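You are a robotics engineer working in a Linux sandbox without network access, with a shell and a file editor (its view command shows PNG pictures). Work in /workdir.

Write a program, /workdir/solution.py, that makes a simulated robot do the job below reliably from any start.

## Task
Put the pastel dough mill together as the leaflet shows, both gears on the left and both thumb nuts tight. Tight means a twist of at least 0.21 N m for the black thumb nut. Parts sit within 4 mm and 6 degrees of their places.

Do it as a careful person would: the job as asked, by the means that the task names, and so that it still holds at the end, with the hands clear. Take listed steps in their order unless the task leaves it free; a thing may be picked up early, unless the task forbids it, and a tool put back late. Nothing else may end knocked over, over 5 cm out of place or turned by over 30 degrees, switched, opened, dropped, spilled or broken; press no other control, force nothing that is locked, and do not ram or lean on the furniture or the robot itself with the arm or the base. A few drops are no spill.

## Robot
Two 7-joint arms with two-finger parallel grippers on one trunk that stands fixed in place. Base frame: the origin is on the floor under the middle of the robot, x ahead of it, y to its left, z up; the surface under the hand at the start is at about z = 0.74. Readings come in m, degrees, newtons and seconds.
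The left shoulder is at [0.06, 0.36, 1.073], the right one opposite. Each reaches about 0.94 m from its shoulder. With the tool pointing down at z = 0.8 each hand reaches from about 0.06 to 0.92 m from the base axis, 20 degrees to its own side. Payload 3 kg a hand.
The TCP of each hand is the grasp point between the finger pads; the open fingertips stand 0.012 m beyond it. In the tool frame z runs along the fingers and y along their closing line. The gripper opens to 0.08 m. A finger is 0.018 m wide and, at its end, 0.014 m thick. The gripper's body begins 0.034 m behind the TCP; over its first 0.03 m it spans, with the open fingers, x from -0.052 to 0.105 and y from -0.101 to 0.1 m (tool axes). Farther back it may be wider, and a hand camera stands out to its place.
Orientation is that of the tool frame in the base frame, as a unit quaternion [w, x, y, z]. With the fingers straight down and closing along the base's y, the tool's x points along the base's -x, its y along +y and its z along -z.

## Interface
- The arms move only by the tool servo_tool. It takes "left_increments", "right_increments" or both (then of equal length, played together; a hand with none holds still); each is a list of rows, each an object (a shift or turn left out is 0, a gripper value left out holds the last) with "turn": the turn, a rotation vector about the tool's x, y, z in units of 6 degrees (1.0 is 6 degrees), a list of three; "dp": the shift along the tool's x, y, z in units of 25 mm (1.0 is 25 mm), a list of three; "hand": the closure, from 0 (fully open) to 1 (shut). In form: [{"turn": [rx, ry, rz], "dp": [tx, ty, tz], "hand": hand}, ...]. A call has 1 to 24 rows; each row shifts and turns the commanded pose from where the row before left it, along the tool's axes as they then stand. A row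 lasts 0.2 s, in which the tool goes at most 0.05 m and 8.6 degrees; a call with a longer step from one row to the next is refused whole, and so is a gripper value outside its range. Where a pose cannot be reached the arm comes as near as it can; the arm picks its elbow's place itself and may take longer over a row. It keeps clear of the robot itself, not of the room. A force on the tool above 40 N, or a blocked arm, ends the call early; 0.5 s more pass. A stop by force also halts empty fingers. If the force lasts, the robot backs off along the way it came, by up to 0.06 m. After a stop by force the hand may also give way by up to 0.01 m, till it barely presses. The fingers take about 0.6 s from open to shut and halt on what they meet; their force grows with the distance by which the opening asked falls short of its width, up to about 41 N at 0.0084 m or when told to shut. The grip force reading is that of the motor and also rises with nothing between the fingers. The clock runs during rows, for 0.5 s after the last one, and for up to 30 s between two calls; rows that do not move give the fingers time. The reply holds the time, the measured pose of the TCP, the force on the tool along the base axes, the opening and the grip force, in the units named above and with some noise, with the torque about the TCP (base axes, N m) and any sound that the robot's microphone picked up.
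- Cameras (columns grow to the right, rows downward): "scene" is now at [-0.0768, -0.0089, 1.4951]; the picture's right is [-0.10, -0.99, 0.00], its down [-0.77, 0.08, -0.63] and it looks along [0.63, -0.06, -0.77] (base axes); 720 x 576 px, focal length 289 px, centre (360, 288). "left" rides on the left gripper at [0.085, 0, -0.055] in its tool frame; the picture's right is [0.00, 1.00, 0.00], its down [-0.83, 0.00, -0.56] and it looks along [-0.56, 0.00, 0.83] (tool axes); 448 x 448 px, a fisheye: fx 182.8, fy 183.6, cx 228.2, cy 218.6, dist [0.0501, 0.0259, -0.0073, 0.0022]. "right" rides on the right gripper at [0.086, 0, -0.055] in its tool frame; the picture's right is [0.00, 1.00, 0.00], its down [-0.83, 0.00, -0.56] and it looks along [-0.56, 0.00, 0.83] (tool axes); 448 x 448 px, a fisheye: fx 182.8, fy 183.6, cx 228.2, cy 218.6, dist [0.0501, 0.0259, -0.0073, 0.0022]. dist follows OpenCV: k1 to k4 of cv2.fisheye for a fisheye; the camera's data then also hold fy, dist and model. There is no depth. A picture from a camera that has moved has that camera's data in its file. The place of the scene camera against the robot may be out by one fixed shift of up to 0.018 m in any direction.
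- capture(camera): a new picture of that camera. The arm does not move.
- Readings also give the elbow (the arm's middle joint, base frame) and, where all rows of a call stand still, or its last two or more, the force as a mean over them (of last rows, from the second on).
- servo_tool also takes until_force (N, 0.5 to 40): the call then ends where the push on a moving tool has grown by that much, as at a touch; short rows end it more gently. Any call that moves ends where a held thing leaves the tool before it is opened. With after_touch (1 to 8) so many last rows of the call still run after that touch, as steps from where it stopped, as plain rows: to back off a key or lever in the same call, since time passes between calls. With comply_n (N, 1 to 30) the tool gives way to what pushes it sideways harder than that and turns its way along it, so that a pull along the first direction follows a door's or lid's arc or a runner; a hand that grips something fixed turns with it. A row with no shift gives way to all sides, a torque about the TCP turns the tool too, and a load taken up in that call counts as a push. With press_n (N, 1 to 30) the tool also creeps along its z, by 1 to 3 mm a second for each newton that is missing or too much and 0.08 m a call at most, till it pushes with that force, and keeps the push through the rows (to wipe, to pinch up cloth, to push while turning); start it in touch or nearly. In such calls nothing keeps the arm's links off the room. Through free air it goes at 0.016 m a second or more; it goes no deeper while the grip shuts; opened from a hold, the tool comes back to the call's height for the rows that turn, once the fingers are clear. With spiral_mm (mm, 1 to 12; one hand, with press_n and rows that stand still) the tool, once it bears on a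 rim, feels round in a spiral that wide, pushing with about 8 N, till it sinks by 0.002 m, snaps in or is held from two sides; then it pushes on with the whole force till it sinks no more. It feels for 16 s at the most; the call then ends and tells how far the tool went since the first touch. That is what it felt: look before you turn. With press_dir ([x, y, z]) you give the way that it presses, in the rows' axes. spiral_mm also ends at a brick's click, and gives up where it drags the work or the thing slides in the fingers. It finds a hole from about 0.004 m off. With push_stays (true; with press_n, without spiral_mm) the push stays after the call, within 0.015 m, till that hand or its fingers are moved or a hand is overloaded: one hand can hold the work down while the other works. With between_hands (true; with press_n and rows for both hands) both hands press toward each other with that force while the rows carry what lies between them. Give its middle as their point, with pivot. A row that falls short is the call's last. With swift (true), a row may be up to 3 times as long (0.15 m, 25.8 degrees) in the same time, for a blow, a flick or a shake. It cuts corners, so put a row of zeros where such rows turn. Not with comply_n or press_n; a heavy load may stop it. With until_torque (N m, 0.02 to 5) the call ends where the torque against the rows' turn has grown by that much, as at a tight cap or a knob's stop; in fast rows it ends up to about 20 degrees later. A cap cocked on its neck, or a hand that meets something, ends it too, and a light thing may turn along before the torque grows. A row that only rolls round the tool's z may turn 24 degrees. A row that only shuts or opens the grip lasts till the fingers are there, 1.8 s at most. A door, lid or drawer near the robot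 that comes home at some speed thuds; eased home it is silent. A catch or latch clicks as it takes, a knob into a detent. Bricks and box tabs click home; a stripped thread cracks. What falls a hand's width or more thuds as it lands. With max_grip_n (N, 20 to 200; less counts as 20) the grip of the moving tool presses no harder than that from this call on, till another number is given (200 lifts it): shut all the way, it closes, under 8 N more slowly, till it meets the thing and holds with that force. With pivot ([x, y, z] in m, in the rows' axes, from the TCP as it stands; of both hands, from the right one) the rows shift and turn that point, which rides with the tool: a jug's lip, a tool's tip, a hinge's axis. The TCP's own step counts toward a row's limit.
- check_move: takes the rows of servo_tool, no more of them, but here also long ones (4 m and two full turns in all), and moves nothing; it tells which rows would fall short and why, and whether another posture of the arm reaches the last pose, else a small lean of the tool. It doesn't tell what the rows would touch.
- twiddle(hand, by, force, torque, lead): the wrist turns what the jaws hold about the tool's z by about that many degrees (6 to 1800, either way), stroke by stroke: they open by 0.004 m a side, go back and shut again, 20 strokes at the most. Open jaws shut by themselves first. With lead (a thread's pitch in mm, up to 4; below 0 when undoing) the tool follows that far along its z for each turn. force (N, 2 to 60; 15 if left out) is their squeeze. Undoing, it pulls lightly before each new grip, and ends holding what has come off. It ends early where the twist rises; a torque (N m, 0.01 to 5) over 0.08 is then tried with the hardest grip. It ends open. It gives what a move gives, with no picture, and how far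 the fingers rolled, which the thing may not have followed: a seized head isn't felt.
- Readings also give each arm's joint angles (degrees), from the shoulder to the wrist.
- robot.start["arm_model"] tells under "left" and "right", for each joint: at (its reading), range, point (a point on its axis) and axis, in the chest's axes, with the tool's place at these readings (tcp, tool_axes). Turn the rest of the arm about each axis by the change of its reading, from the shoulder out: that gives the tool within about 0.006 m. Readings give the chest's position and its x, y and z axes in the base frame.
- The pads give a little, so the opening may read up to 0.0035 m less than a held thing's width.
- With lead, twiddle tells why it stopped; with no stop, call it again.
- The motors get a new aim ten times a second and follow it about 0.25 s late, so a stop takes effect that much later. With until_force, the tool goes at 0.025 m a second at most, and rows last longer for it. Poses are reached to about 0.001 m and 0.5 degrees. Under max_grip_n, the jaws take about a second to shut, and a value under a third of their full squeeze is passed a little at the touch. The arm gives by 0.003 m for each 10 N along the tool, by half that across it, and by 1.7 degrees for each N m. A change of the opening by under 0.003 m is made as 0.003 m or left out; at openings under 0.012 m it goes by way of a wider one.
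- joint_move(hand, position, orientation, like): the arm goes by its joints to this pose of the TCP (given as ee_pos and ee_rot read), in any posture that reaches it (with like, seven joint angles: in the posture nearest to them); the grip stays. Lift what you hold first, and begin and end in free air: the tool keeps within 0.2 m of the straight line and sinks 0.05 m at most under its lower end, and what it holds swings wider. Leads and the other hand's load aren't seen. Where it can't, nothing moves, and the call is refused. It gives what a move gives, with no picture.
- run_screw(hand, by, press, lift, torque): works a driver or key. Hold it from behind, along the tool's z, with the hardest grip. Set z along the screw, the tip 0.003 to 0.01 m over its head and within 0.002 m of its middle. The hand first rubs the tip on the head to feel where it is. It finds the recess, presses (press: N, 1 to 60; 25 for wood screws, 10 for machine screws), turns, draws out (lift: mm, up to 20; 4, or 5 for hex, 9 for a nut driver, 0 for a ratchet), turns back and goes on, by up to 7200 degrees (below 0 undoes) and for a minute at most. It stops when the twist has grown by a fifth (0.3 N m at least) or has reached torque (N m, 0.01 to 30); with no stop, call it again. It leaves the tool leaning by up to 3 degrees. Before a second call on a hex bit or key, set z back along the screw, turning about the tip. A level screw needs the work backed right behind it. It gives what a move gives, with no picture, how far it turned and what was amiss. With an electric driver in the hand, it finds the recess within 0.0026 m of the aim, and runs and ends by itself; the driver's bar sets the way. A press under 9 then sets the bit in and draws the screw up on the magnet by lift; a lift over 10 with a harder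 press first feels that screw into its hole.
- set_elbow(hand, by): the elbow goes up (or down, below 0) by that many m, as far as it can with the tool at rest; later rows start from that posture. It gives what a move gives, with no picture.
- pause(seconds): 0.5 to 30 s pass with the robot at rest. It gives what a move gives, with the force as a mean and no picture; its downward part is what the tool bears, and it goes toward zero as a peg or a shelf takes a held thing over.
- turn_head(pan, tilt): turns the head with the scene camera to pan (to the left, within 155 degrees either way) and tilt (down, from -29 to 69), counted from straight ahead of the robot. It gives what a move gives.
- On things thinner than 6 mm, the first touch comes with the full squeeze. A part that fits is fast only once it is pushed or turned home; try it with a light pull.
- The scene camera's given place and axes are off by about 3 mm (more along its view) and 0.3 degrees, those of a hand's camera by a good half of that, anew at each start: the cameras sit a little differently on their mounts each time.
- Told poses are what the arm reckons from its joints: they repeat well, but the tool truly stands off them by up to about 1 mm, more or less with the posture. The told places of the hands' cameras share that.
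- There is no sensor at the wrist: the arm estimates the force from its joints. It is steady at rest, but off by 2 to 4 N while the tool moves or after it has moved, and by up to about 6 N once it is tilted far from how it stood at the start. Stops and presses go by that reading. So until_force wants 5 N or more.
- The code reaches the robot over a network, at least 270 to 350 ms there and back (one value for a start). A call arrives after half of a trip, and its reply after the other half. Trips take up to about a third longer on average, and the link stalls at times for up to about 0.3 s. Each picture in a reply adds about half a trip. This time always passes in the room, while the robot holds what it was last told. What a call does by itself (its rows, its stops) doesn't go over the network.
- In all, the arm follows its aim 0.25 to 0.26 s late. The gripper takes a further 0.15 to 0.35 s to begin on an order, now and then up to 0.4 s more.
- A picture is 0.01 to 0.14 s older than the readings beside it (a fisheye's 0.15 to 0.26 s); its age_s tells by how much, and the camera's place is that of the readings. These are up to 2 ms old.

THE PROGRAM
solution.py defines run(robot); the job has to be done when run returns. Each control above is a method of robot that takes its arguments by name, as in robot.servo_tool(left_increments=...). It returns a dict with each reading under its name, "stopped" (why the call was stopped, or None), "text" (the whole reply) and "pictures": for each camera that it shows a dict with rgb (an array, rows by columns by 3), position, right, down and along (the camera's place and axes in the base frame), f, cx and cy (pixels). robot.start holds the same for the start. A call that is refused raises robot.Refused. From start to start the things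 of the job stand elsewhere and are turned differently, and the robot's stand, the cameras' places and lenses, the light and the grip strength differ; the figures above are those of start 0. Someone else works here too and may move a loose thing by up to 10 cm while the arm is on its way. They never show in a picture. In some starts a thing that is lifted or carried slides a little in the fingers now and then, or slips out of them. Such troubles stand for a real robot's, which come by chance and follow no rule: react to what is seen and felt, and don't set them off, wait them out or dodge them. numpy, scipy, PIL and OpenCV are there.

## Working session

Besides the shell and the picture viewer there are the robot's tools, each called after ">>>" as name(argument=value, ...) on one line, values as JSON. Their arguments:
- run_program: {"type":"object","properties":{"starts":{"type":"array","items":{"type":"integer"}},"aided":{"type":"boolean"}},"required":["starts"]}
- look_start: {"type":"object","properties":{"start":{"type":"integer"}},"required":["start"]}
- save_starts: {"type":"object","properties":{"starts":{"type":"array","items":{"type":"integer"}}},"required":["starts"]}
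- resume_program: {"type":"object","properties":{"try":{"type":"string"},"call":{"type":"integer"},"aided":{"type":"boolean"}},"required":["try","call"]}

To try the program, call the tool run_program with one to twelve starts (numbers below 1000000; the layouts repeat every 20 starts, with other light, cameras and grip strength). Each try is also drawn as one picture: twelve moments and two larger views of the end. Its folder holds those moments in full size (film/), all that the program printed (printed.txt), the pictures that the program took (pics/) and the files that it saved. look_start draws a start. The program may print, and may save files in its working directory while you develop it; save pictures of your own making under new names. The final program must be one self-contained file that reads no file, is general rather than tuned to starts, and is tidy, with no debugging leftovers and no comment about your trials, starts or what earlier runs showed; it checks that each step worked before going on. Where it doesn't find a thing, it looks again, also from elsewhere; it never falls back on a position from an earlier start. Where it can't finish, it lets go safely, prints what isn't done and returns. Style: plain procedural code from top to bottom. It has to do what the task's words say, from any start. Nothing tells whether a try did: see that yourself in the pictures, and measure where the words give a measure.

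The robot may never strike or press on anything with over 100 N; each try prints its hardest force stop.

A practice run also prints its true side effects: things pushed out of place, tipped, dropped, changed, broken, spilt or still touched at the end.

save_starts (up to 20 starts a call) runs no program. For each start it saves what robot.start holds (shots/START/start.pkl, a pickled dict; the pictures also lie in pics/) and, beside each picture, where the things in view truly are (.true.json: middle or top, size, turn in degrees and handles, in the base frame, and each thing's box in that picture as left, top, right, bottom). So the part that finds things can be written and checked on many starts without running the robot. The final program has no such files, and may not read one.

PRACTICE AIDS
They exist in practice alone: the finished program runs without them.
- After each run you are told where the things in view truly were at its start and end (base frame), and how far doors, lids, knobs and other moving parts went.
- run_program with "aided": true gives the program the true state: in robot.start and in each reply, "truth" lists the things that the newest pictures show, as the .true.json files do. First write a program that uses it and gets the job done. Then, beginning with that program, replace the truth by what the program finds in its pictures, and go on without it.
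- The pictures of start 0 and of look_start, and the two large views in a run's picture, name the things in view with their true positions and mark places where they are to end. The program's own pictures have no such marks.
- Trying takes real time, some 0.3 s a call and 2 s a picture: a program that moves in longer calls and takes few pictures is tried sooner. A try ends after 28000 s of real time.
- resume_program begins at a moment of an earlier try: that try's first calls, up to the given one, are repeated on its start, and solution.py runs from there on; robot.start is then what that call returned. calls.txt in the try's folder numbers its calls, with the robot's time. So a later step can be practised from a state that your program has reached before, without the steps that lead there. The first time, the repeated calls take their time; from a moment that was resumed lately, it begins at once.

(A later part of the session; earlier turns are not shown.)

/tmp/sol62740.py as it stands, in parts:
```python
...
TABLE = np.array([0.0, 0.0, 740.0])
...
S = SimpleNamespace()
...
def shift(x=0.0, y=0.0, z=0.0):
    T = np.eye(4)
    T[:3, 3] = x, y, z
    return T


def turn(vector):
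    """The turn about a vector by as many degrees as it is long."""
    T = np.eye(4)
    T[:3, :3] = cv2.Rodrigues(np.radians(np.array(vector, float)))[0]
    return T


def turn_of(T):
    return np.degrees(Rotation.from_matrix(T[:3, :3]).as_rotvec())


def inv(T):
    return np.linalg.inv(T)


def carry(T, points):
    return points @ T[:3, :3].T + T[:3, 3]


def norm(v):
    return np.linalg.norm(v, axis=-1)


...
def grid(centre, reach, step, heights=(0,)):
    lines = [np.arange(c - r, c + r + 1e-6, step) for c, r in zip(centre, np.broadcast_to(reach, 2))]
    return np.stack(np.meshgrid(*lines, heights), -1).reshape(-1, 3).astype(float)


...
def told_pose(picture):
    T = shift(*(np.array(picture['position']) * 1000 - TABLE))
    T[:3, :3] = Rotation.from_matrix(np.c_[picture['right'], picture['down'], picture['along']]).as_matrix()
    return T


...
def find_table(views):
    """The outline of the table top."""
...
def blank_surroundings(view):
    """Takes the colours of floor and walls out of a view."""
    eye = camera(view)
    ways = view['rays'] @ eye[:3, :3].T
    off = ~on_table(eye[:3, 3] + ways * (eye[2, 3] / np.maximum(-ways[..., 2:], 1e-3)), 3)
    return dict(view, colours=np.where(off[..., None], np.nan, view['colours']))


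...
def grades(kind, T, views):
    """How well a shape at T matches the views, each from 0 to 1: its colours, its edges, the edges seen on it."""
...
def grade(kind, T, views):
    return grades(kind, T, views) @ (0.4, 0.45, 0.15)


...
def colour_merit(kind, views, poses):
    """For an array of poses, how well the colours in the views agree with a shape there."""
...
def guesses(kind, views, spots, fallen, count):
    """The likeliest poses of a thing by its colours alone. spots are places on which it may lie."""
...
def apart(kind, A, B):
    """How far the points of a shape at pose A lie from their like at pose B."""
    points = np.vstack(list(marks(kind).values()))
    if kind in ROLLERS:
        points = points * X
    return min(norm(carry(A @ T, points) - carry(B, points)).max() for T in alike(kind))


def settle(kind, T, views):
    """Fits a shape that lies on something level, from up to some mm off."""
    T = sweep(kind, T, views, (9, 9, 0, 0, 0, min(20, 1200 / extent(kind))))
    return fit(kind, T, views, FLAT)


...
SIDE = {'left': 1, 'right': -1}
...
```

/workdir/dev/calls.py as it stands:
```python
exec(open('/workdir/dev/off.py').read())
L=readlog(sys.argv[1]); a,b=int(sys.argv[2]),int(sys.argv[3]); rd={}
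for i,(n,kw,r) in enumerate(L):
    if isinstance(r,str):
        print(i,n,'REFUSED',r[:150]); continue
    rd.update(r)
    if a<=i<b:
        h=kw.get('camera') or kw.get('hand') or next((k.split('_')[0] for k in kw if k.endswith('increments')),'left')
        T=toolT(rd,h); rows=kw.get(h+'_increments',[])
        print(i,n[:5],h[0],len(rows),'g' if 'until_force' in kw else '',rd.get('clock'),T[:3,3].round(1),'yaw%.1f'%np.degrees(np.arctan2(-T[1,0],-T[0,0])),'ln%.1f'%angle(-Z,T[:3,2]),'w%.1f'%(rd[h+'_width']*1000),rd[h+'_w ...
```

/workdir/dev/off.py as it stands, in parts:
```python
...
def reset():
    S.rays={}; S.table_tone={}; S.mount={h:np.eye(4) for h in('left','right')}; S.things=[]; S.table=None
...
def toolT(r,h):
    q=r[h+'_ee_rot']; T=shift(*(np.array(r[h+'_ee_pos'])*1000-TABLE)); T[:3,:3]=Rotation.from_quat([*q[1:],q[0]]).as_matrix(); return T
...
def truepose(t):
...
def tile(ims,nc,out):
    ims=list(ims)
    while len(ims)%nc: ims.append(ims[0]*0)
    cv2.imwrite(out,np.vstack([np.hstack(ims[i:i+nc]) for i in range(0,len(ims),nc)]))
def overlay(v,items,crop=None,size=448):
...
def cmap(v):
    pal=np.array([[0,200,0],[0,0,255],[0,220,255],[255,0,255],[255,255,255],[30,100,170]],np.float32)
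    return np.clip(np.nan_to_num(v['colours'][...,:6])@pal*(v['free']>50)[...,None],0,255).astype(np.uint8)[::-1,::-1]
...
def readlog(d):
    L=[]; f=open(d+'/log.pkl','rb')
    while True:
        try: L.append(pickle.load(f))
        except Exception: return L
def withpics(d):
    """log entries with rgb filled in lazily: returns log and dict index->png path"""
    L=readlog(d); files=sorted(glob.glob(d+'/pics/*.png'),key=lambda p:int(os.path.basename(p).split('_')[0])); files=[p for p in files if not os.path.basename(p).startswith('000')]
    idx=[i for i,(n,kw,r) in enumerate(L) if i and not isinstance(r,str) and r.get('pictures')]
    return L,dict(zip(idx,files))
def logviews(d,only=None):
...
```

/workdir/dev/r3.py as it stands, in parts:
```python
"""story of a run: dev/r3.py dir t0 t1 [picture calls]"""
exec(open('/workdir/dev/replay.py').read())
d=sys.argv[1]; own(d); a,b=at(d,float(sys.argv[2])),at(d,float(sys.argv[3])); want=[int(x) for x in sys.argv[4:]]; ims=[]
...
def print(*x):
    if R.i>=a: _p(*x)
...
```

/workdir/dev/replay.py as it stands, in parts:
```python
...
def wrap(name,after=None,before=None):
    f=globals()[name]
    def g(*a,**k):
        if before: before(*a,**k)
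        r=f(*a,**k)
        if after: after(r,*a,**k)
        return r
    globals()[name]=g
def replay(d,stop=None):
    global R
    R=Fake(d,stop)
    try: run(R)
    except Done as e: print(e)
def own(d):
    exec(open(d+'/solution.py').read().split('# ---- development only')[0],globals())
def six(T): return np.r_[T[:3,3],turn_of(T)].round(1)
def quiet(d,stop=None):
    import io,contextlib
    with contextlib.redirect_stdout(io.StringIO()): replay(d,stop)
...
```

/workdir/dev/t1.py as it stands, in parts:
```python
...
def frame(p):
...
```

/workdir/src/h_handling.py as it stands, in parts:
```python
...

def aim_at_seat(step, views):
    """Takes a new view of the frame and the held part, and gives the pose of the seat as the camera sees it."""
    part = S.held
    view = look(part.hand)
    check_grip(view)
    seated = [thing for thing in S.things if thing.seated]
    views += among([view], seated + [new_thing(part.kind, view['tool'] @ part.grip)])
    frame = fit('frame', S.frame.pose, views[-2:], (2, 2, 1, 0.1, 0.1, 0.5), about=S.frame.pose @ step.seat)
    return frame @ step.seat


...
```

```bash
cd /workdir && python3 dev/calls.py runs/012_start25 58 90; RAW=1 python3 dev/r3.py runs/012_start25 60 200 63 65 69 >/dev/null 2>&1; python3 - <<'E'
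exec(open('/workdir/dev/off.py').read())
L=readlog('runs/012_start25')
print(L[72][2]['text'])
print(L[69][2]['truth'])
E
```

```text
58 servo l 8 g 171.4 [488.1 260.9  70.1] yaw-0.3 ln0.4 w76.0 [-0.4, 0.7, 0.0]  
59 servo l 8 g 173.8 [487.2 260.7  31.6] yaw-0.3 ln0.3 w76.0 [1.4, -1.4, 0.2]  
60 servo l 2 g 175.3 [487.6 260.1  24.1] yaw-0.2 ln0.3 w76.0 [0.5, -0.5, 0.3]  
61 servo l 3 g 176.7 [487.4 261.   20.1] yaw-0.2 ln0.3 w76.0 [0.5, -0.1, -0.4]  
62 servo l 1  178.7 [487.5 260.3  20.3] yaw-0.3 ln0.1 w55.7 [1.0, -0.6, -0.3]  
63 captu l 0  178.7 [487.5 260.3  20.3] yaw-0.3 ln0.1 w55.7 [1.0, -0.6, -0.3]  
64 servo l 24  185.1 [507.2  78.3 180.2] yaw-90.2 ln0.1 w55.7 [-0.3, 0.2, -0.3]  
65 captu l 0  185.1 [507.2  78.3 180.2] yaw-90.2 ln0.1 w55.7 [-0.3, 0.2, -0.3]  
66 servo l 1 g 187.0 [509.   76.8 180.5] yaw-89.7 ln0.2 w55.7 [0.0, -0.1, -1.2]  
67 servo l 24 g 192.7 [508.7  76.3  59.7] yaw-90.1 ln0.4 w55.7 [-0.5, -0.5, -0.9]  
68 servo l 4 g 194.4 [509.   76.   40.8] yaw-90.2 ln0.4 w55.7 [-1.0, 0.6, -0.1]  
69 captu l 0  194.4 [509.   76.   40.8] yaw-90.2 ln0.4 w55.7 [-1.0, 0.6, -0.1]  
70 servo l 1 g 196.3 [507.8  76.5  37.4] yaw-89.7 ln0.3 w55.7 [-0.3, -3.2, -1.1]  
71 servo l 2 g 197.6 [508.5  76.3  34.7] yaw-90.0 ln0.3 w55.7 [-0.6, -4.9, 1.2]  
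72 servo l 10 g 200.1 [508.   76.1  33. ] yaw-90.2 ln0.3 w55.7 [0.1, -2.7, -0.5] ft hand): the force on the tool changed by as much as w 
73 servo l 2  201.3 [508.1  76.5  41.4] yaw-89.9 ln0.5 w55.7 [-1.0, -5.0, -3.0]  
74 captu l 0  201.3 [508.1  76.5  41.4] yaw-89.9 ln0.5 w55.7 [-1.0, -5.0, -3.0]  
75 servo l 1 g 203.3 [508.2  76.1  39.5] yaw-90.0 ln0.3 w55.7 [-0.7, -9.2, 1.5]  
76 servo l 2 g 204.6 [508.6  76.3  34.8] yaw-89.8 ln0.2 w55.7 [-0.1, -10.8, 2.7]  
77 servo l 10 g 207.0 [508.2  76.2  32.6] yaw-90.0 ln0.1 w55.7 [0.5, -1.5, -0.5] ft hand): the force on the tool changed by as much as w 
78 servo l 2  208.3 [508.5  76.2  41.8] yaw-90.0 ln0.3 w55.7 [-0.2, -1.6, -0.5]  
79 captu l 0  208.3 [508.5  76.2  41.8] yaw-90.0 ln0.3 w55.7 [-0.2, -1.6, -0.5]  
80 servo l 1 g 210.2 [508.1  76.2  36.6] yaw-90.0 ln0.3 w55.7 [0.2, -0.6, 1.0]  
81 servo l 1 g 211.3 [508.7  76.3  35. ] yaw-90.0 ln0.6 w55.7 [-0.2, -3.3, 0.7]  
82 servo l 10 g 213.9 [508.8  75.6  32.2] yaw-89.7 ln0.1 w55.7 [-0.9, -2.8, -0.1] ft hand): the force on the tool changed by as much as w 
83 servo l 2  215.1 [508.1  75.8  41.2] yaw-90.0 ln0.4 w55.7 [-1.3, -3.1, -0.9]  
84 captu l 0  215.1 [508.1  75.8  41.2] yaw-90.0 ln0.4 w55.7 [-1.3, -3.1, -0.9]  
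85 servo l 2 g 217.3 [509.   76.   38.9] yaw-90.0 ln0.6 w55.7 [-1.4, -8.1, 2.1]  
86 servo l 2 g 218.9 [508.3  75.9  35.3] yaw-90.0 ln0.5 w55.7 [-0.4, -1.4, -0.7] ft hand): the force on the tool changed by as much as w 
87 servo l 1  220.0 [508.2  76.   41.2] yaw-90.0 ln0.5 w55.7 [-0.6, 0.0, 0.0]  
88 captu l 0  220.0 [508.2  76.   41.2] yaw-90.0 ln0.5 w55.7 [-0.6, 0.0, 0.0]  
89 servo l 1 g 222.1 [509.1  75.9  38.1] yaw-90.0 ln0.2 w55.7 [-0.8, -3.5, 2.0]  
clock: 200.1
left_ee_pos: [0.508, 0.0761, 0.773]
left_ee_rot: [0.002, 0.708, 0.706, -0.001]
left_wrist_force: [0.1, -2.7, -0.5]
left_wrist_torque: [0.15, -0.11, -0.01]
left_width: 0.0557
left_finger_force: 25.2
left_joint angles: [27.9, 29.3, 3.8, 129.6, -4.7, 20.9, -54.5]
left_elbow: [0.2581, 0.2491, 1.3081]
right_ee_pos: [0.3969, -0.6185, 1.092]
right_ee_rot: [0.004, 0.001, 1.0, -0.002]
right_wrist_force: [-0.9, -0.6, -0.6]
right_wrist_torque: [0.05, -0.06, 0.04]
right_width: 0.0636
right_finger_force: 0.2
right_joint angles: [-6.4, -25.9, -28.3, 138.9, -13.2, 64.4, -26.4]
right_elbow: [-0.0162, -0.391, 1.389]
left joints allow a turn about the tool's z of: [190.0, -220.0]
chest position: [-0.0001, -0.0001, 1.0729]
chest axes: [[1.0, 0.0, 0.0], [0.0, 1.0, 0.0], [0.0, 0.0, 1.0]]
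head pan, tilt: [2.1, 51.9]
stopped in row 8 (left hand): the force on the tool changed by as much as was asked; the commanded pose now lies on the row's line, as far along as the tool got
[{'name': 'flour pan', 'centre': [0.509, 0.063, 0.772], 'size': [0.11, 0.056, 0.022], 'yaw': 89.0, 'tilt': 0, 'foot_top_z': [0.76, 0.783]}, {'name': 'bottom bearing', 'centre': [0.399, 0.362, 0.751], 'size': [0.021, 0.036, 0.022], 'yaw': 27.0, 'tilt': 0, 'foot_top_z': [0.74, 0.762]}, {'name': 'bottom bearing', 'centre': [0.526, 0.449, 0.751], 'size': [0.021, 0.036, 0.022], 'yaw': 129.0, 'tilt': 0, 'foot_top_z': [0.74, 0.762]}, {'name': 'hand wheel roller', 'centre': [0.626, -0.039, 0.769], 'size': [0.234, 0.069, 0.069], 'yaw': 41.0, 'tilt': 4, 'foot_top_z': [0.725, 0.812]}, {'name': 'spacer block', 'centre': [0.342, 0.372, 0.761], 'size': [0.021, 0.036, 0.042], 'yaw': -20.0, 'tilt': 0, 'foot_top_z': [0.74, 0.782]}, {'name': 'spacer block', 'centre': [0.367, 0.184, 0.761], 'size': [0.021, 0.036, 0.042], 'yaw': -80.0, 'tilt': 0, 'foot_top_z': [0.74, 0.782]}, {'name': 'plain roller', 'centre': [0.403, -0.244, 0.78], 'size': [0.187, 0.04, 0.04], 'yaw': -83.0, 'tilt': 0, 'foot_top_z': [0.76, 0.8]}, {'name': 'top bearing', 'centre': [0.382, 0.236, 0.761], 'size': [0.021, 0.036, 0.043], 'yaw': -131.0, 'tilt': 0, 'foot_top_z': [0.74, 0.783]}, {'name': 'top bearing', 'centre': [0.64, 0.285, 0.761], 'size': [0.021, 0.036, 0.043], 'yaw': 27.0, 'tilt': 0, 'foot_top_z': [0.74, 0.783]}, {'name': 'top plate', 'centre': [0.367, 0.035, 0.758], 'size': [0.184, 0.058, 0.008], 'yaw': -91.0, 'tilt': 0, 'foot_top_z': [0.754, 0.762]}, {'name': 'black thumb nut', 'centre': [0.291, -0.085, 0.752], 'size': [0.032, 0.032, 0.025], 'yaw': 3.0, 'tilt': 0, 'foot_top_z': [0.74, 0.765]}, {'name': 'black thumb nut', 'centre':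 [0.31, -0.162, 0.752], 'size': [0.032, 0.032, 0.025], 'yaw': -60.0, 'tilt': 0, 'foot_top_z': [0.74, 0.765]}, {'name': 'wooden rest', 'centre': [0.367, 0.035, 0.747], 'size': [0.092, 0.08, 0.014], 'yaw': -91.0, 'tilt': 0, 'foot_top_z': [0.74, 0.754]}, {'name': 'roller rest', 'centre': [0.444, -0.246, 0.761], 'size': [0.162, 0.124, 0.043], 'yaw': -83.0, 'tilt': 0, 'foot_top_z': [0.74, 0.783]}, {'name': 'leaflet', 'centre': [0.824, 0.336, 0.873], 'size': [0.42, 0.193, 0.265], 'yaw': -101.0, 'tilt': 0, 'foot_top_z': [0.74, 1.005]}]
```

View /workdir/viz/a.png

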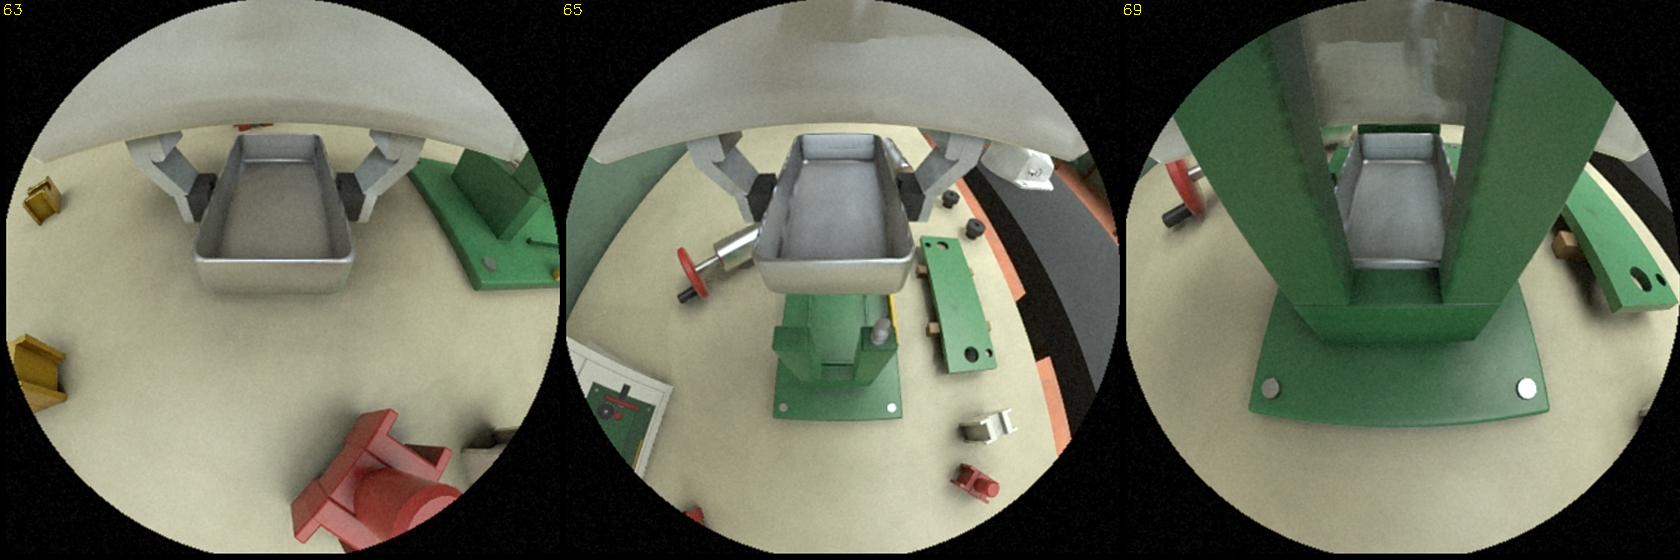

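```bash
cd /workdir && cat > dev/p1.py <<'E'
exec(open('/workdir/dev/off.py').read())
for d in sorted(glob.glob('runs/01[12]_*')):
    L=readlog(d); rd={}; out=[]
    c2t={h:inv(toolT(L[0][2],h))@told_pose(L[0][2]['pictures'][h]) for h in SIDE}
    for i,(n,kw,r) in enumerate(L[:100]):
        if isinstance(r,str): continue
        rd.update(r)
        if n=='servo_tool':
            h=next(k.split('_')[0] for k in kw if k.endswith('increments')); T=toolT(rd,h)
            if 54<rd[h+'_width']*1000<58 and 22<T[2,3]<45 and len(out)<4 and 'until_force' in kw and abs(T[1,3])<130:
                out.append(f"{T[2,3]:.1f}:{rd[h+'_wrist_force']}{'S' if r['stopped'] else ''}"); hh=h; yaw=np.degrees(np.arctan2(-T[1,0],-T[0,0]))
    if out: print(d[-2:],hh,'%.0f'%yaw,c2t[hh][:3,3].round(1),*out)
E
python3 dev/p1.py
```

```text
22 left -90 [ 85.2   0.2 -54.6] 37.7:[1.3, 0.2, -1.9] 34.9:[0.4, 0.2, -2.5] 31.9:[0.2, 0.0, -2.4] 27.9:[-0.2, -0.4, -1.3]S
24 left -90 [ 85.3   0.2 -54.5] 41.7:[-0.5, 0.9, 0.0] 37.4:[-0.8, -0.4, 0.4] 34.7:[0.4, 0.4, 0.2] 28.5:[-0.7, 0.1, 0.9]S
20 right 90 [ 85.7   0.8 -54.5] 40.5:[1.8, -1.8, 0.2] 36.7:[2.2, -2.0, 1.4] 33.9:[2.6, -1.5, 1.3] 28.3:[0.9, -1.9, 7.9]
21 left -89 [ 85.1  -0.3 -54.5] 38.8:[0.3, -0.6, -1.6] 35.8:[0.2, -1.2, -1.6] 32.3:[0.3, -0.9, -0.5] 26.7:[1.3, -0.9, 0.6]S
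23 left -90 [ 84.9  -0.1 -54.5] 40.0:[2.0, 0.6, 0.8] 36.4:[1.0, 1.2, 0.1] 33.3:[1.2, 1.9, 0.2] 27.5:[0.8, -0.6, 7.2]
25 left -90 [ 84.8   0.5 -54.6] 40.8:[-1.0, 0.6, -0.1] 37.4:[-0.3, -3.2, -1.1] 34.7:[-0.6, -4.9, 1.2] 33.0:[0.1, -2.7, -0.5]S
26 left -90 [ 85.5   0.2 -54.6] 41.0:[0.4, -1.3, 0.5] 37.3:[-0.7, -0.3, 0.4] 32.1:[-0.6, -0.7, 0.2] 27.6:[-1.4, -1.5, 1.2]S
27 left -90 [ 84.9   0.1 -54.5] 38.9:[-0.2, 1.0, -0.3] 36.7:[1.0, 1.7, -0.6] 33.2:[1.0, 1.3, -0.6] 26.8:[0.9, 1.5, 4.2]
32 left -90 [ 84.6  -0.2 -54.7] 40.1:[-2.7, -1.1, -1.3] 36.0:[-1.5, -0.4, -1.0] 32.5:[-1.4, -0.7, -1.5] 27.4:[-2.2, 0.5, 2.4]S
33 left -90 [ 85.4  -0.1 -54.7] 41.9:[0.0, 0.5, 0.3] 36.6:[0.0, 0.0, -0.3] 32.9:[0.2, 0.4, 1.5] 27.6:[-1.7, -0.2, 4.6]
34 right 90 [ 85.6   1.1 -54.1] 40.8:[-0.5, 0.7, 1.2] 36.8:[-0.2, 0.4, 0.6] 33.9:[-0.6, 0.8, -0.5] 28.9:[-0.3, 0.9, 0.8]S
35 left -90 [ 84.9  -0.6 -54.5] 40.5:[0.9, -0.4, 1.1] 36.8:[-0.2, -0.1, 1.6] 33.2:[-0.4, -0.9, 1.3] 27.6:[-1.2, 0.5, 1.4]S
```

```bash
cd /workdir && python3 - <<'E'
exec(open('/workdir/dev/off.py').read())
L=readlog('runs/012_start25')
for i,(n,k,r) in enumerate(L[:260]):
    if n=='servo_tool' and not isinstance(r,str) and 'left_wrist_force' in r and abs(r['left_wrist_force'][1])>6:
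        print(i,toolT(r,'left')[:3,3],r['left_wrist_force'],r['left_wrist_torque'],r['left_joint angles'])
E
```

```text
75 [508.2  76.1  39.5] [-0.7, -9.2, 1.5] [0.21, -0.14, 0.34] [28.1, 28.5, 3.7, 129.6, -4.9, 22.3, -54.1]
76 [508.6  76.3  34.8] [-0.1, -10.8, 2.7] [0.19, 0.0, 0.42] [27.8, 29.2, 3.8, 129.5, -4.7, 21.4, -54.2]
85 [509.   76.   38.9] [-1.4, -8.1, 2.1] [-0.04, -0.29, -0.3] [27.5, 28.5, 4.1, 129.9, -5.1, 21.2, -54.1]
90 [509.3  76.   35.3] [0.3, -7.6, 3.2] [-0.24, -0.03, -0.26] [27.2, 29.1, 4.3, 129.5, -5.2, 21.2, -54.2]
95 [507.3  75.8  34.6] [-1.4, -6.8, 1.6] [-0.01, -0.25, -0.14] [27.4, 29.1, 4.3, 129.6, -5.6, 21.4, -53.6]
112 [508.9  76.2  40.2] [1.1, -10.3, 1.9] [-0.08, -0.23, -0.02] [26.8, 28.3, 4.8, 129.8, -6.1, 21.8, -53.3]
121 [509.3  76.4  38.9] [-1.3, -7.9, -1.8] [-0.27, -0.33, -0.15] [25.8, 28.7, 5.6, 129.8, -5.8, 21.3, -53.8]
122 [510.   76.1  36.1] [0.1, -13.3, 2.5] [-0.16, -0.18, 0.0] [26.8, 29.1, 4.7, 129.5, -6.7, 21.1, -52.8]
164 [507.7  77.7  39.5] [-1.3, -6.4, -3.7] [-0.05, -0.15, 0.13] [13.0, 29.7, 16.7, 129.5, -20.2, 22.9, -43.8]
166 [508.2  77.3  37.4] [-1.2, -7.3, 0.8] [-0.09, 0.02, 0.24] [13.3, 30.1, 16.4, 129.1, -20.6, 23.1, -43.7]
167 [508.5  77.6  34.1] [0.7, -12.2, 3.1] [-0.09, -0.04, 0.18] [14.2, 30.4, 15.5, 129.2, -21.5, 22.2, -42.6]
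176 [508.4  77.1  37.3] [-0.1, -8.0, 1.4] [0.11, 0.21, 0.33] [13.0, 30.1, 16.7, 129.2, -20.4, 22.7, -43.8]
181 [509.3  77.   33.6] [-0.1, -8.1, 2.0] [0.24, 0.0, 0.04] [13.6, 30.7, 16.0, 128.9, -21.2, 22.4, -43.0]
186 [506.9  76.8  32.8] [1.3, -6.7, 1.8] [0.14, 0.04, 0.12] [14.0, 30.6, 15.8, 129.0, -21.4, 22.7, -42.6]
203 [508.4  77.   37.4] [2.1, -9.6, -0.8] [-0.08, -0.03, 0.18] [13.3, 30.1, 16.5, 129.2, -21.0, 23.0, -43.1]
204 [507.5  77.1  35.4] [1.2, -15.7, 3.5] [0.07, 0.09, 0.23] [13.4, 30.3, 16.3, 129.3, -21.2, 22.5, -43.0]
213 [509.1  77.2  37.1] [0.3, -8.9, -1.0] [-0.14, -0.09, 0.12] [13.0, 30.2, 16.7, 129.0, -20.9, 23.0, -43.4]
214 [509.8  77.2  35.3] [-0.4, -11.7, 2.8] [-0.21, -0.01, 0.25] [13.2, 30.6, 16.4, 128.8, -21.1, 22.9, -43.2]
250 [508.4  83.5  37.8] [0.0, -6.3, 1.7] [-0.07, -0.04, -0.06] [10.9, 30.0, 18.0, 129.8, -23.6, 22.8, -41.0]
252 [507.9  84.1  41.5] [-1.9, -8.3, -4.2] [-0.23, -0.22, -0.16] [10.3, 29.4, 18.7, 130.0, -22.9, 23.5, -41.6]
254 [508.8  83.6  38.7] [-1.6, -7.3, 0.4] [-0.14, -0.18, -0.13] [10.7, 29.9, 18.2, 129.7, -23.4, 23.1, -41.3]
```

View /workdir/runs/012_start25/film/04_219s.png

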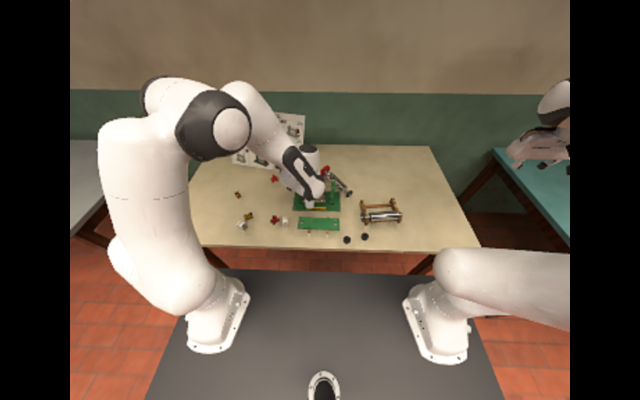

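```bash
cd /workdir && cat > /tmp/a.py <<'E'
exec(open('/workdir/dev/replay.py').read())
ims=[]
for d,stop in(('runs/012_start25',70),('runs/012_start26',75)):
    own(d); got=[]
    def aft(r,step,views):
        v=views[-1]; F=S.frame.pose; part=S.held
        if len(got)<2 and part.kind=='flour pan':
            got.append(1)
            print(d,R.i,'frame',six(F),'tool in frame',six(inv(F)@v['tool'])[:3],'seat',six(inv(F)@r),'mount',six(S.mount[part.hand]))
            ims.append(overlay(v,[('frame',F),(part.kind,v['tool']@part.grip)],crop=(carry(F,np.array([0,55.,20])),75),size=800))
    wrap('aim_at_seat',aft)
    quiet(d,stop) if 0 else replay(d,stop)
tile(ims,2,'viz/a.png')
E
python3 /tmp/a.py
```

```text
runs/012_start25 65 frame [508.4  63.6  -0.1  -0.   -0.   -0.1] tool in frame [ -1.4  15.3 179.9] seat [  0.   -0.4   7.9   0.   -0.  -90. ] mount [-2.7  1.8 -3.2 -0.   0.3  0.1]
runs/012_start25 69 frame [508.4  63.6  -0.1  -0.   -0.   -0.1] tool in frame [ 0.5 13.  41. ] seat [ -0.1  -0.2   8.2   0.   -0.  -90.1] mount [-2.7  1.8 -3.2 -0.   0.3  0.1]
end
runs/012_start26 45 frame [657.   50.   -0.3  -0.    0.   -0.1] tool in frame [ -1.3  12.5 178.8] seat [  0.7   0.3   8.5  -0.1   0.  -90.1] mount [ 2.2 -0.6 -3.9 -0.1 -0.1  0.2]
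runs/012_start26 49 frame [657.   50.   -0.3  -0.    0.   -0.1] tool in frame [ 0.3 14.4 41.7] seat [  0.5   0.1   8.2   0.1  -0.1 -90. ] mount [ 2.2 -0.6 -3.9 -0.1 -0.1  0.2]
end
```

View /workdir/viz/a.png

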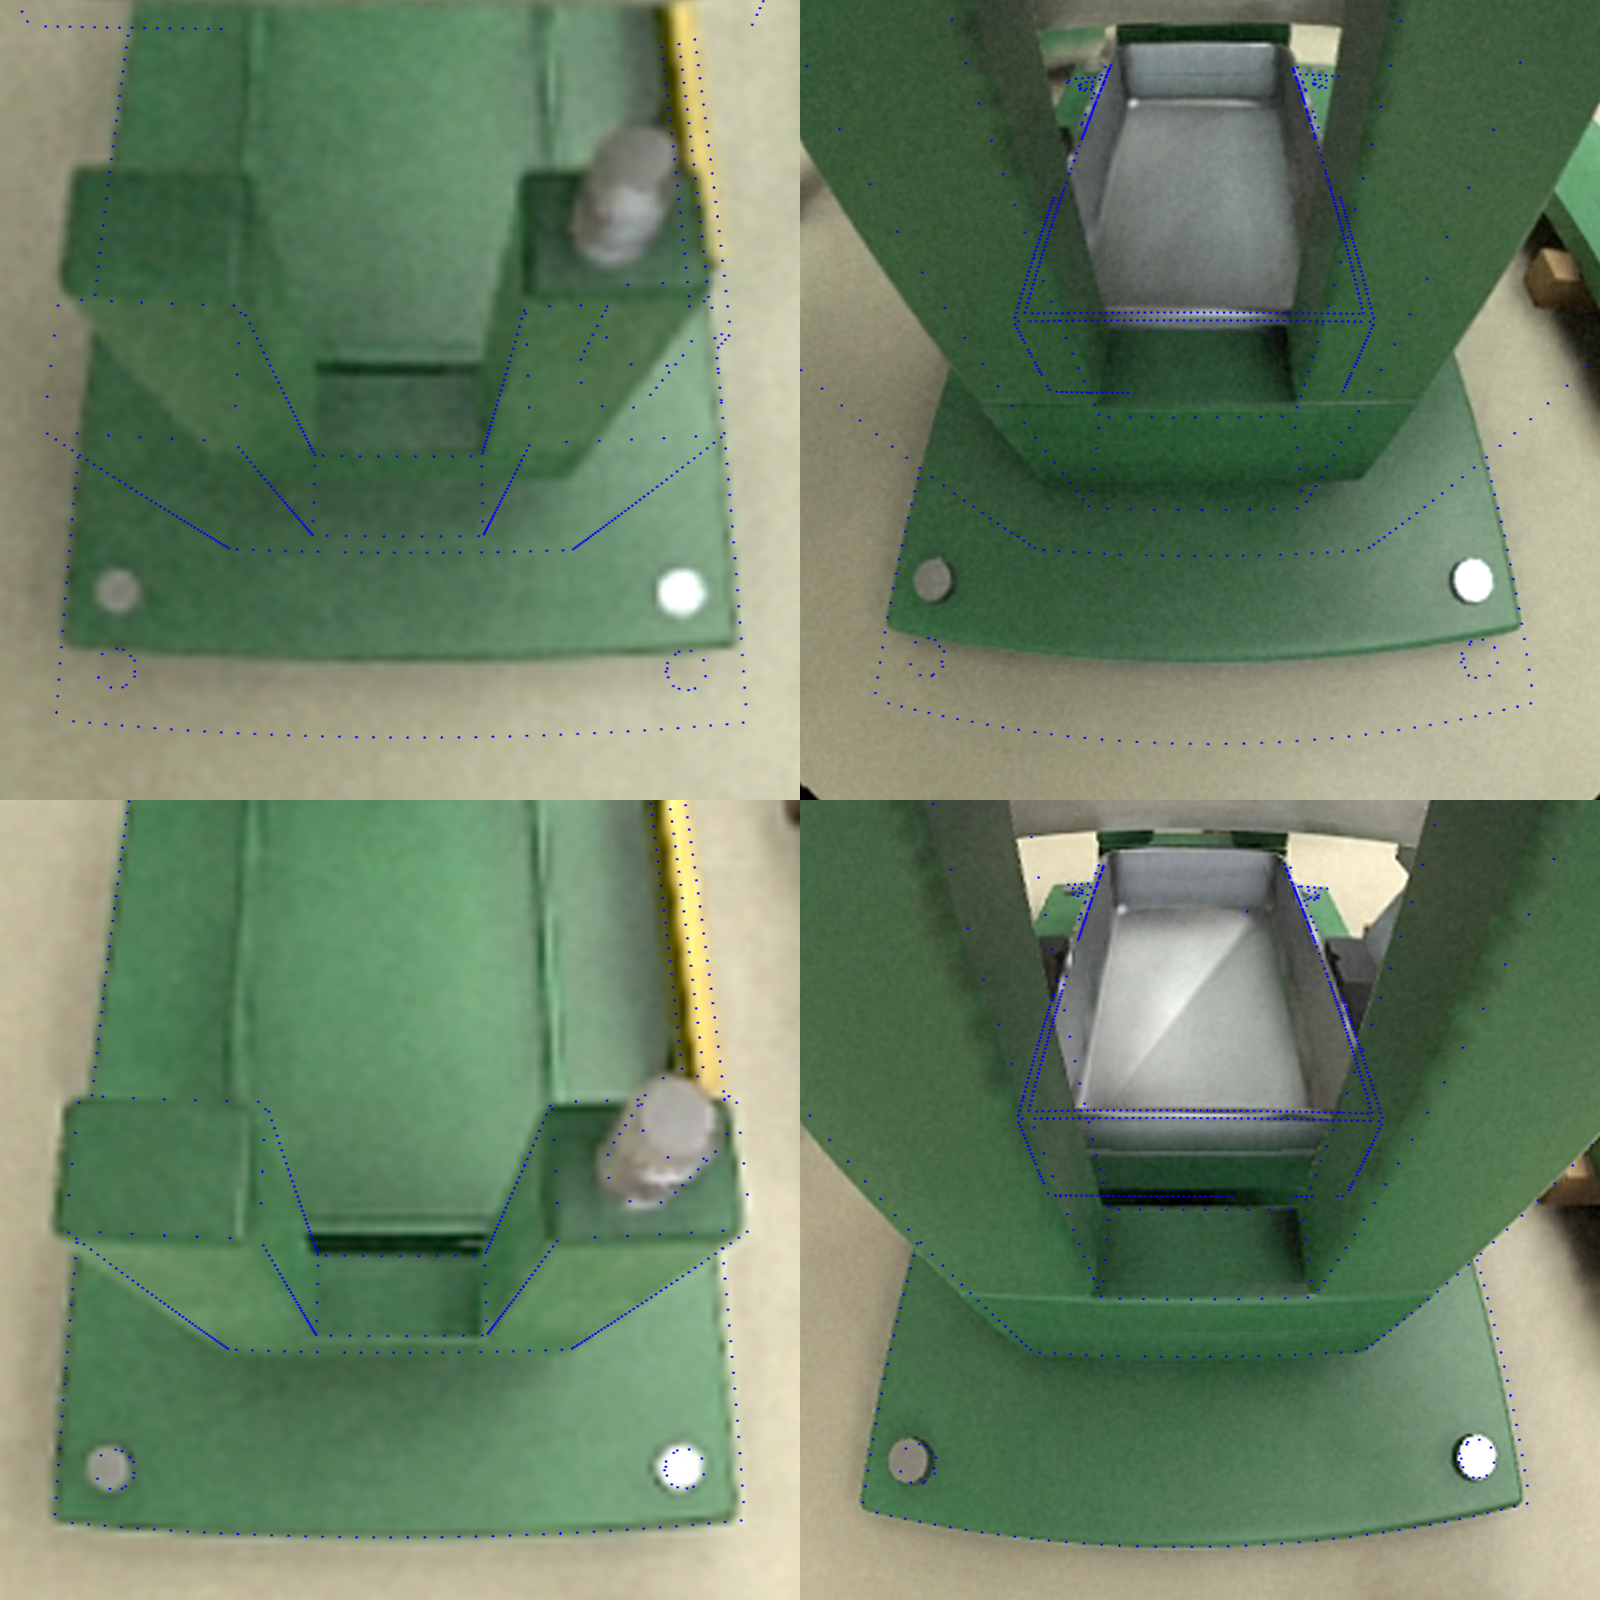

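```bash
cd /workdir && cat > dev/f1.py <<'E'
exec(open('/workdir/dev/off.py').read())
for d in sys.argv[1:]:
    reset(); L,P=withpics(d); V=logviews(d,only=set(sorted(P)[:12]))
    S.table=find_table(V[:6]); B=[blank_surroundings(v) for v in V[:6]]
    G=guesses('frame',B,grid((550, 0), 220, 5),False,3)
    print(d[-2:],'guesses',[six(T)[[0,1,5]] if 0 else np.r_[T[:2,3],turn_of(T)[2]].round(1) for T in G],end=' ')
    out=[settle('frame',T,B) for T in G]
    print('settled',[(np.r_[T[:2,3],turn_of(T)[2]].round(1),round(grade('frame',T,B),2)) for T in out],flush=True)
E
python3 dev/f1.py runs/012_start25 runs/012_start26 runs/012_start3[2-7] runs/012_start2[0137]
```

```text
25 guesses [array([510. ,  74. ,  -2.4]), array([506. ,  79. ,   5.6]), array([507.,  40., -12.])] settled [(array([506.5,  65. ,  -0.7]), np.float64(0.49)), (array([509.8,  69.1,   1.4]), np.float64(0.44)), (array([516.2,  48.9,  -7.4]), np.float64(0.48))]
26 guesses [array([659. ,  49. ,  -0.4]), array([658. ,  50. ,   0.8])] settled [(array([658.3,  49. ,   0. ]), np.float64(0.69)), (array([658.5,  48.9,  -0. ]), np.float64(0.69))]
32 guesses [array([460., -50.,   0.])] settled [(array([458.8, -51.5,   0.2]), np.float64(0.7))]
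33 guesses [array([ 558. , -100. ,    0.4])] settled [(array([ 557.7, -100.4,    0.2]), np.float64(0.75))]
34 guesses [array([459. , -50. ,   0.4])] settled [(array([458. , -50.1,   0.2]), np.float64(0.72))]
35 guesses [array([560. , -50. ,   0.8])] settled [(array([559.8, -52.2,   0.1]), np.float64(0.77))]
36 guesses [array([457. ,  43. ,   0.4])] settled [(array([457.5,  47.9,   0.1]), np.float64(0.71))]
37 guesses [array([605.,  97.,   0.])] settled [(array([605.1,  97.5,   0.2]), np.float64(0.76))]
20 guesses [array([556. , -50. ,  -0.8])] settled [(array([554.9, -49.7,  -0.2]), np.float64(0.69))]
21 guesses [array([609. , -52. ,   0.4])] settled [(array([608.3, -53.1,  -0.1]), np.float64(0.77))]
23 guesses [array([510. ,   0. ,   0.4])] settled [(array([509.1,   0.3,  -0.2]), np.float64(0.7))]
27 guesses [array([557.,  47.,   0.])] settled [(array([556.6,  48.4,   0.2]), np.float64(0.77))]
```

```bash
cd /workdir && cat > /tmp/a.py <<'E'
exec(open('/workdir/dev/off.py').read())
d='runs/012_start25'
reset(); L,P=withpics(d); V=logviews(d,only=set(sorted(P)[:12]))
S.table=find_table(V[:6]); B=[blank_surroundings(v) for v in V]
print(S.table)
tile([overlay(v,[],size=448) for v in V[:6]][1:5]+[cmap(v) for v in B[:6]][1:5],4,'viz/a.png')
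for T in (shift(508,50),shift(510,74)@turn(-2.4*Z)): print(colour_merit('frame',B[:6],T),colour_merit('frame',B,T),grades('frame',settle('frame',T,B[:6]),B[:6]))
E
python3 /tmp/a.py
```

```text
[[ 965. -640.]
 [ 970. -635.]
 [ 970.   40.]
 [ 880.  735.]
 [ 865.  740.]
 [ 320.  740.]
 [ 270.  735.]
 [ 265.  515.]
 [ 265. -640.]
 [ 645. -645.]]
0.52036303 0.5120102 [0.9  0.54 0.65]
0.17730427 0.23585531 [0.64 0.36 0.48]
```

View /workdir/viz/a.png

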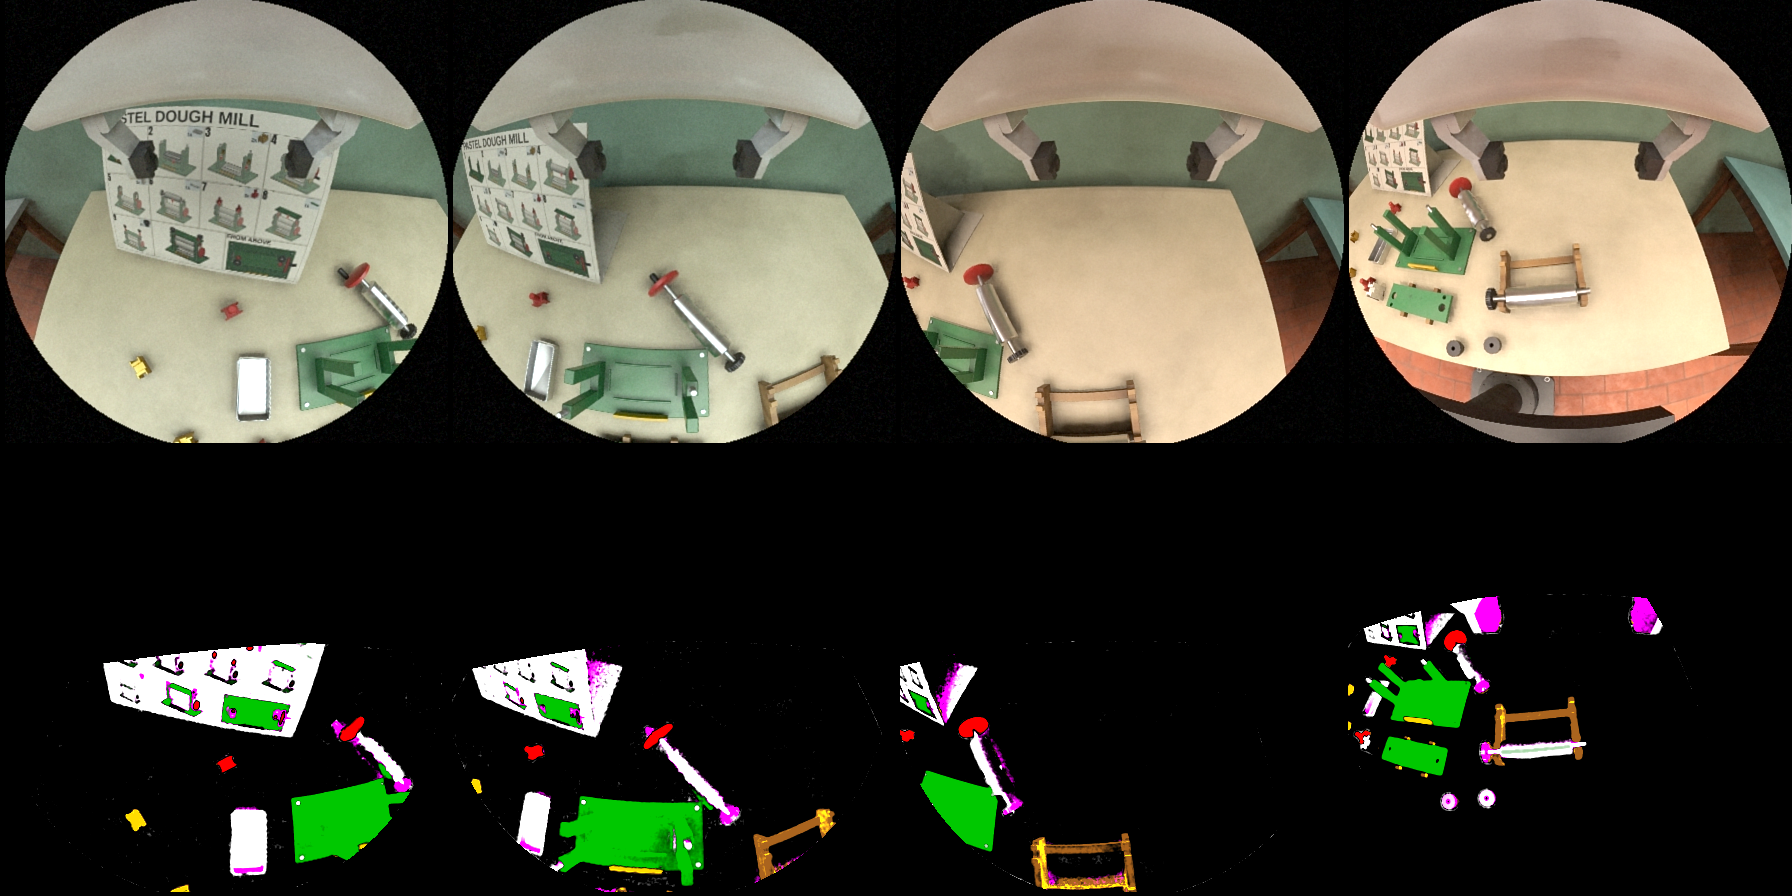

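```bash
cd /workdir && cat runs/012_start32/printed.txt | head -5; cat > dev/tr.py <<'E'
"""truth changes of a thing: dev/tr.py dir name i0 i1"""
exec(open('/workdir/dev/off.py').read())
L=readlog(sys.argv[1]); last=None
for i,(n,k,r) in enumerate(L):
    if int(sys.argv[3])<=i<int(sys.argv[4]) and not isinstance(r,str) and r.get('truth') and n=='capture':
        now=[((np.array(t['centre'])*1000-TABLE).round().tolist(),t['yaw'],t.get('tilt')) for t in r['truth'] if sys.argv[2] in t['name']]
        if now!=last and now: print(i,r.get('clock',''),*now)
        last=now
E
python3 dev/r3.py runs/012_start32 240 345 2>&1 | tail -30; python3 dev/tr.py runs/012_start32 wheel 0 170
```

```text
306 s: the hand wheel roller is not in its seat
373 s: not everything lies where it was seen
441 s: not everything lies where it was seen
508 s: not everything lies where it was seen
576 s: not everything lies where it was seen
114 plan hand wheel roller right cost 6.7 lean 13 grasp [14. -0. -0.] direct [ 670.9 -364.    26.4] yaw 66.9 up [0.08 0.   1.  ]
137   stop right miss [ 0.5 -0.   3.3] [-2.3, -1.5, -5.0] at [  0.4 -14.6  61.9]
142 lose hand wheel roller [458.3 -50.8  61.6] yaw -89.8 up [0. 0. 1.]
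306 s: the hand wheel roller is not in its seat
152   match hand wheel roller 0.40 [452.3 -58.   48.6] yaw -90.6 up [0.02 0.   1.  ]
end
3  ([677.0, -348.0, 29.0], 66.0, 4)
126  ([679.0, -349.0, 29.0], 66.0, 5)
129  ([459.0, -69.0, 182.0], -90.0, 2)
132  ([459.0, -71.0, 80.0], -90.0, 1)
140  ([458.0, -70.0, 62.0], -90.0, 0)
```

```bash
cd /workdir && cat > dev/cs.py <<'E'
"""check_seat grades and truth errors"""
exec(open('/workdir/dev/replay.py').read())
d=sys.argv[1]; own(d); out=[]; keep=[]
inside_cs=[None]
def b(part,seat): inside_cs[0]=(part,seat)
wrap('check_seat',None,b)
def g(r,kind,T,views):
    if inside_cs[0]:
        part,seat=inside_cs[0]; inside_cs[0]=None
        tr=[truepose(t) for t in R.L[R.i][2].get('truth') or []]; tr=[B for k,B in tr if k==kind and norm(B[:2,3]-seat[:2,3])<30]
        e=(tr[0][:2,3]-seat[:2,3]).round() if tr else ''
        out.append(f"{kind[:5]} {grades(kind,T,views).round(2)} {r:.2f} ap{apart(kind,T,seat):.1f} {e}")
        keep.append((kind,seat,[dict(v,rays=None) for v in views],dict(S.mount)))
wrap('grade',g)
quiet(d); print(d[-2:],*out,sep='\n  ')
E
(for s in 32 34 ; do python3 dev/cs.py runs/012_start$s; done) > /tmp/o1 & (for s in 26 35; do python3 dev/cs.py runs/012_start$s; done) > /tmp/o2; wait; cat /tmp/o1 /tmp/o2
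```

```text
32
  flour [0.84 0.59 0.61] 0.69 ap1.6 [1. 0.]
  botto [0.73 0.55 0.78] 0.66 ap1.1 [-0.  0.]
  botto [0.74 0.55 0.72] 0.65 ap1.2 [-0.  0.]
  hand  [0.4  0.44 0.3 ] 0.40 ap2.0 [-0. -3.]
34
  flour [0.82 0.57 0.62] 0.68 ap2.7 [-0.  0.]
  botto [0.74 0.59 0.77] 0.68 ap0.4 [-0. -1.]
  botto [0.72 0.43 0.76] 0.60 ap0.5 [ 0. -1.]
  hand  [0.78 0.6  0.35] 0.63 ap1.5 [-0.  0.]
  space [0.65 0.72 0.67] 0.68 ap1.1 [-0. -1.]
  space [0.49 0.7  0.71] 0.61 ap1.7 [ 0. -1.]
  plain [0.87 0.6  0.27] 0.66 ap1.5 [-1.  1.]
  top b [0.88 0.58 0.64] 0.71 ap1.0 [-0. -1.]
  top b [-0.    0.25  0.44] 0.18 ap0.7 
  top b [0.85 0.53 0.76] 0.70 ap0.9 [ 0. -1.]
  top p [0.96 0.57 0.72] 0.74 ap1.9 [-1. -1.]
  thumb [0.81 0.57 0.83] 0.71 ap1.7 [-0. -1.]
  thumb [0.93 0.6  0.85] 0.77 ap1.8 [ 0. -1.]
26
  flour [0.86 0.65 0.62] 0.73 ap1.3 [0. 0.]
  botto [0.75 0.69 0.75] 0.72 ap0.3 [1. 0.]
  botto [0.74 0.66 0.77] 0.71 ap0.6 [1. 0.]
  hand  [0.73 0.48 0.27] 0.55 ap1.8 [0. 2.]
  space [0.9  0.8  0.64] 0.81 ap0.9 [1. 0.]
  space [0.73 0.77 0.68] 0.74 ap0.7 [1. 0.]
  plain [0.6  0.62 0.21] 0.55 ap1.9 [0. 1.]
  top b [0.92 0.71 0.66] 0.79 ap1.1 [1. 0.]
  top b [0.91 0.67 0.77] 0.78 ap1.2 [1. 0.]
  top p [0.95 0.79 0.74] 0.85 ap0.9 [ 1. -1.]
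  thumb [0.82 0.69 0.85] 0.77 ap1.6 [ 1. -0.]
  thumb [0.87 0.65 0.82] 0.76 ap1.2 [1. 0.]
35
  flour [0.79 0.56 0.63] 0.66 ap1.6 [-0.  1.]
  botto [0.71 0.57 0.81] 0.66 ap1.9 [-0.  1.]
  botto [0.72 0.58 0.8 ] 0.67 ap1.1 [-0.  1.]
  hand  [0.55 0.51 0.33] 0.50 ap1.6 [-1. -0.]
  space [0.41 0.7  0.62] 0.57 ap1.6 [-0.  1.]
  space [0.58 0.63 0.71] 0.62 ap1.3 [-0.  1.]
  plain [0.79 0.68 0.27] 0.66 ap1.1 [-0.  1.]
  top b [0.89 0.54 0.65] 0.70 ap1.3 [-0.  1.]
  top b [0.86 0.63 0.72] 0.74 ap1.0 [-0.  1.]
  top p [0.96 0.73 0.82] 0.84 ap1.8 [ 1. -0.]
  thumb [0.87 0.52 0.75] 0.69 ap1.1 [-0.  1.]
  thumb [0.64 0.57 0.79] 0.63 ap1.3 [-0.  1.]
```

```bash
cd /workdir && cat runs/012_start34/printed.txt | head -5; python3 dev/r3.py runs/012_start34 535 660 2>&1 | tail -30; python3 dev/tr.py runs/012_start34 'top bear' 200 330; python3 dev/calls.py runs/012_start34 0 1000 | grep -i "force\b.*above\|40 N\|blocked" | head
```

```text
577 s: the top bearing is not in its seat
The mill is together.
real 1147 cpu 55
274 slide top bearing [-0.1  0.   8.  -0.4 20.3 -0.7]
287 lose top bearing [ 457.4 -124.1  104.2] yaw 0.1 up [0. 0. 1.]
577 s: the top bearing is not in its seat
300 plan top bearing left cost 3.5 lean 24 grasp [ 0.  0. 36.] direct [563.4 319.3  -0. ] yaw 42.5 up [0. 0. 1.]
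322   stop left miss [ 0.4 -0.5  3.4] [-2.0, -0.8, 0.6] at [ -0.5 -75.7 141.1]
end
203  ([457.0, 300.0, 21.0], 75.0, 0) ([563.0, 317.0, 21.0], 136.0, 0)
244  ([457.0, 302.0, 22.0], 75.0, 0) ([563.0, 317.0, 21.0], 136.0, 0)
246  ([458.0, 26.0, 182.0], 91.0, 0) ([563.0, 317.0, 21.0], 136.0, 0)
249  ([459.0, 25.0, 159.0], 91.0, 0) ([563.0, 317.0, 21.0], 136.0, 0)
257  ([458.0, 25.0, 125.0], 91.0, 0) ([563.0, 317.0, 21.0], 136.0, 0)
271  ([458.0, 25.0, 125.0], 91.0, 0) ([562.0, 318.0, 21.0], 133.0, 0)
311  ([458.0, 25.0, 125.0], 91.0, 0) ([562.0, 318.0, 22.0], 133.0, 1)
314  ([458.0, 25.0, 125.0], 91.0, 0) ([456.0, -124.0, 181.0], 90.0, 1)
317  ([458.0, 25.0, 125.0], 91.0, 0) ([458.0, -125.0, 159.0], 90.0, 1)
325  ([458.0, 25.0, 125.0], 91.0, 0) ([458.0, -125.0, 125.0], 90.0, 0)
```

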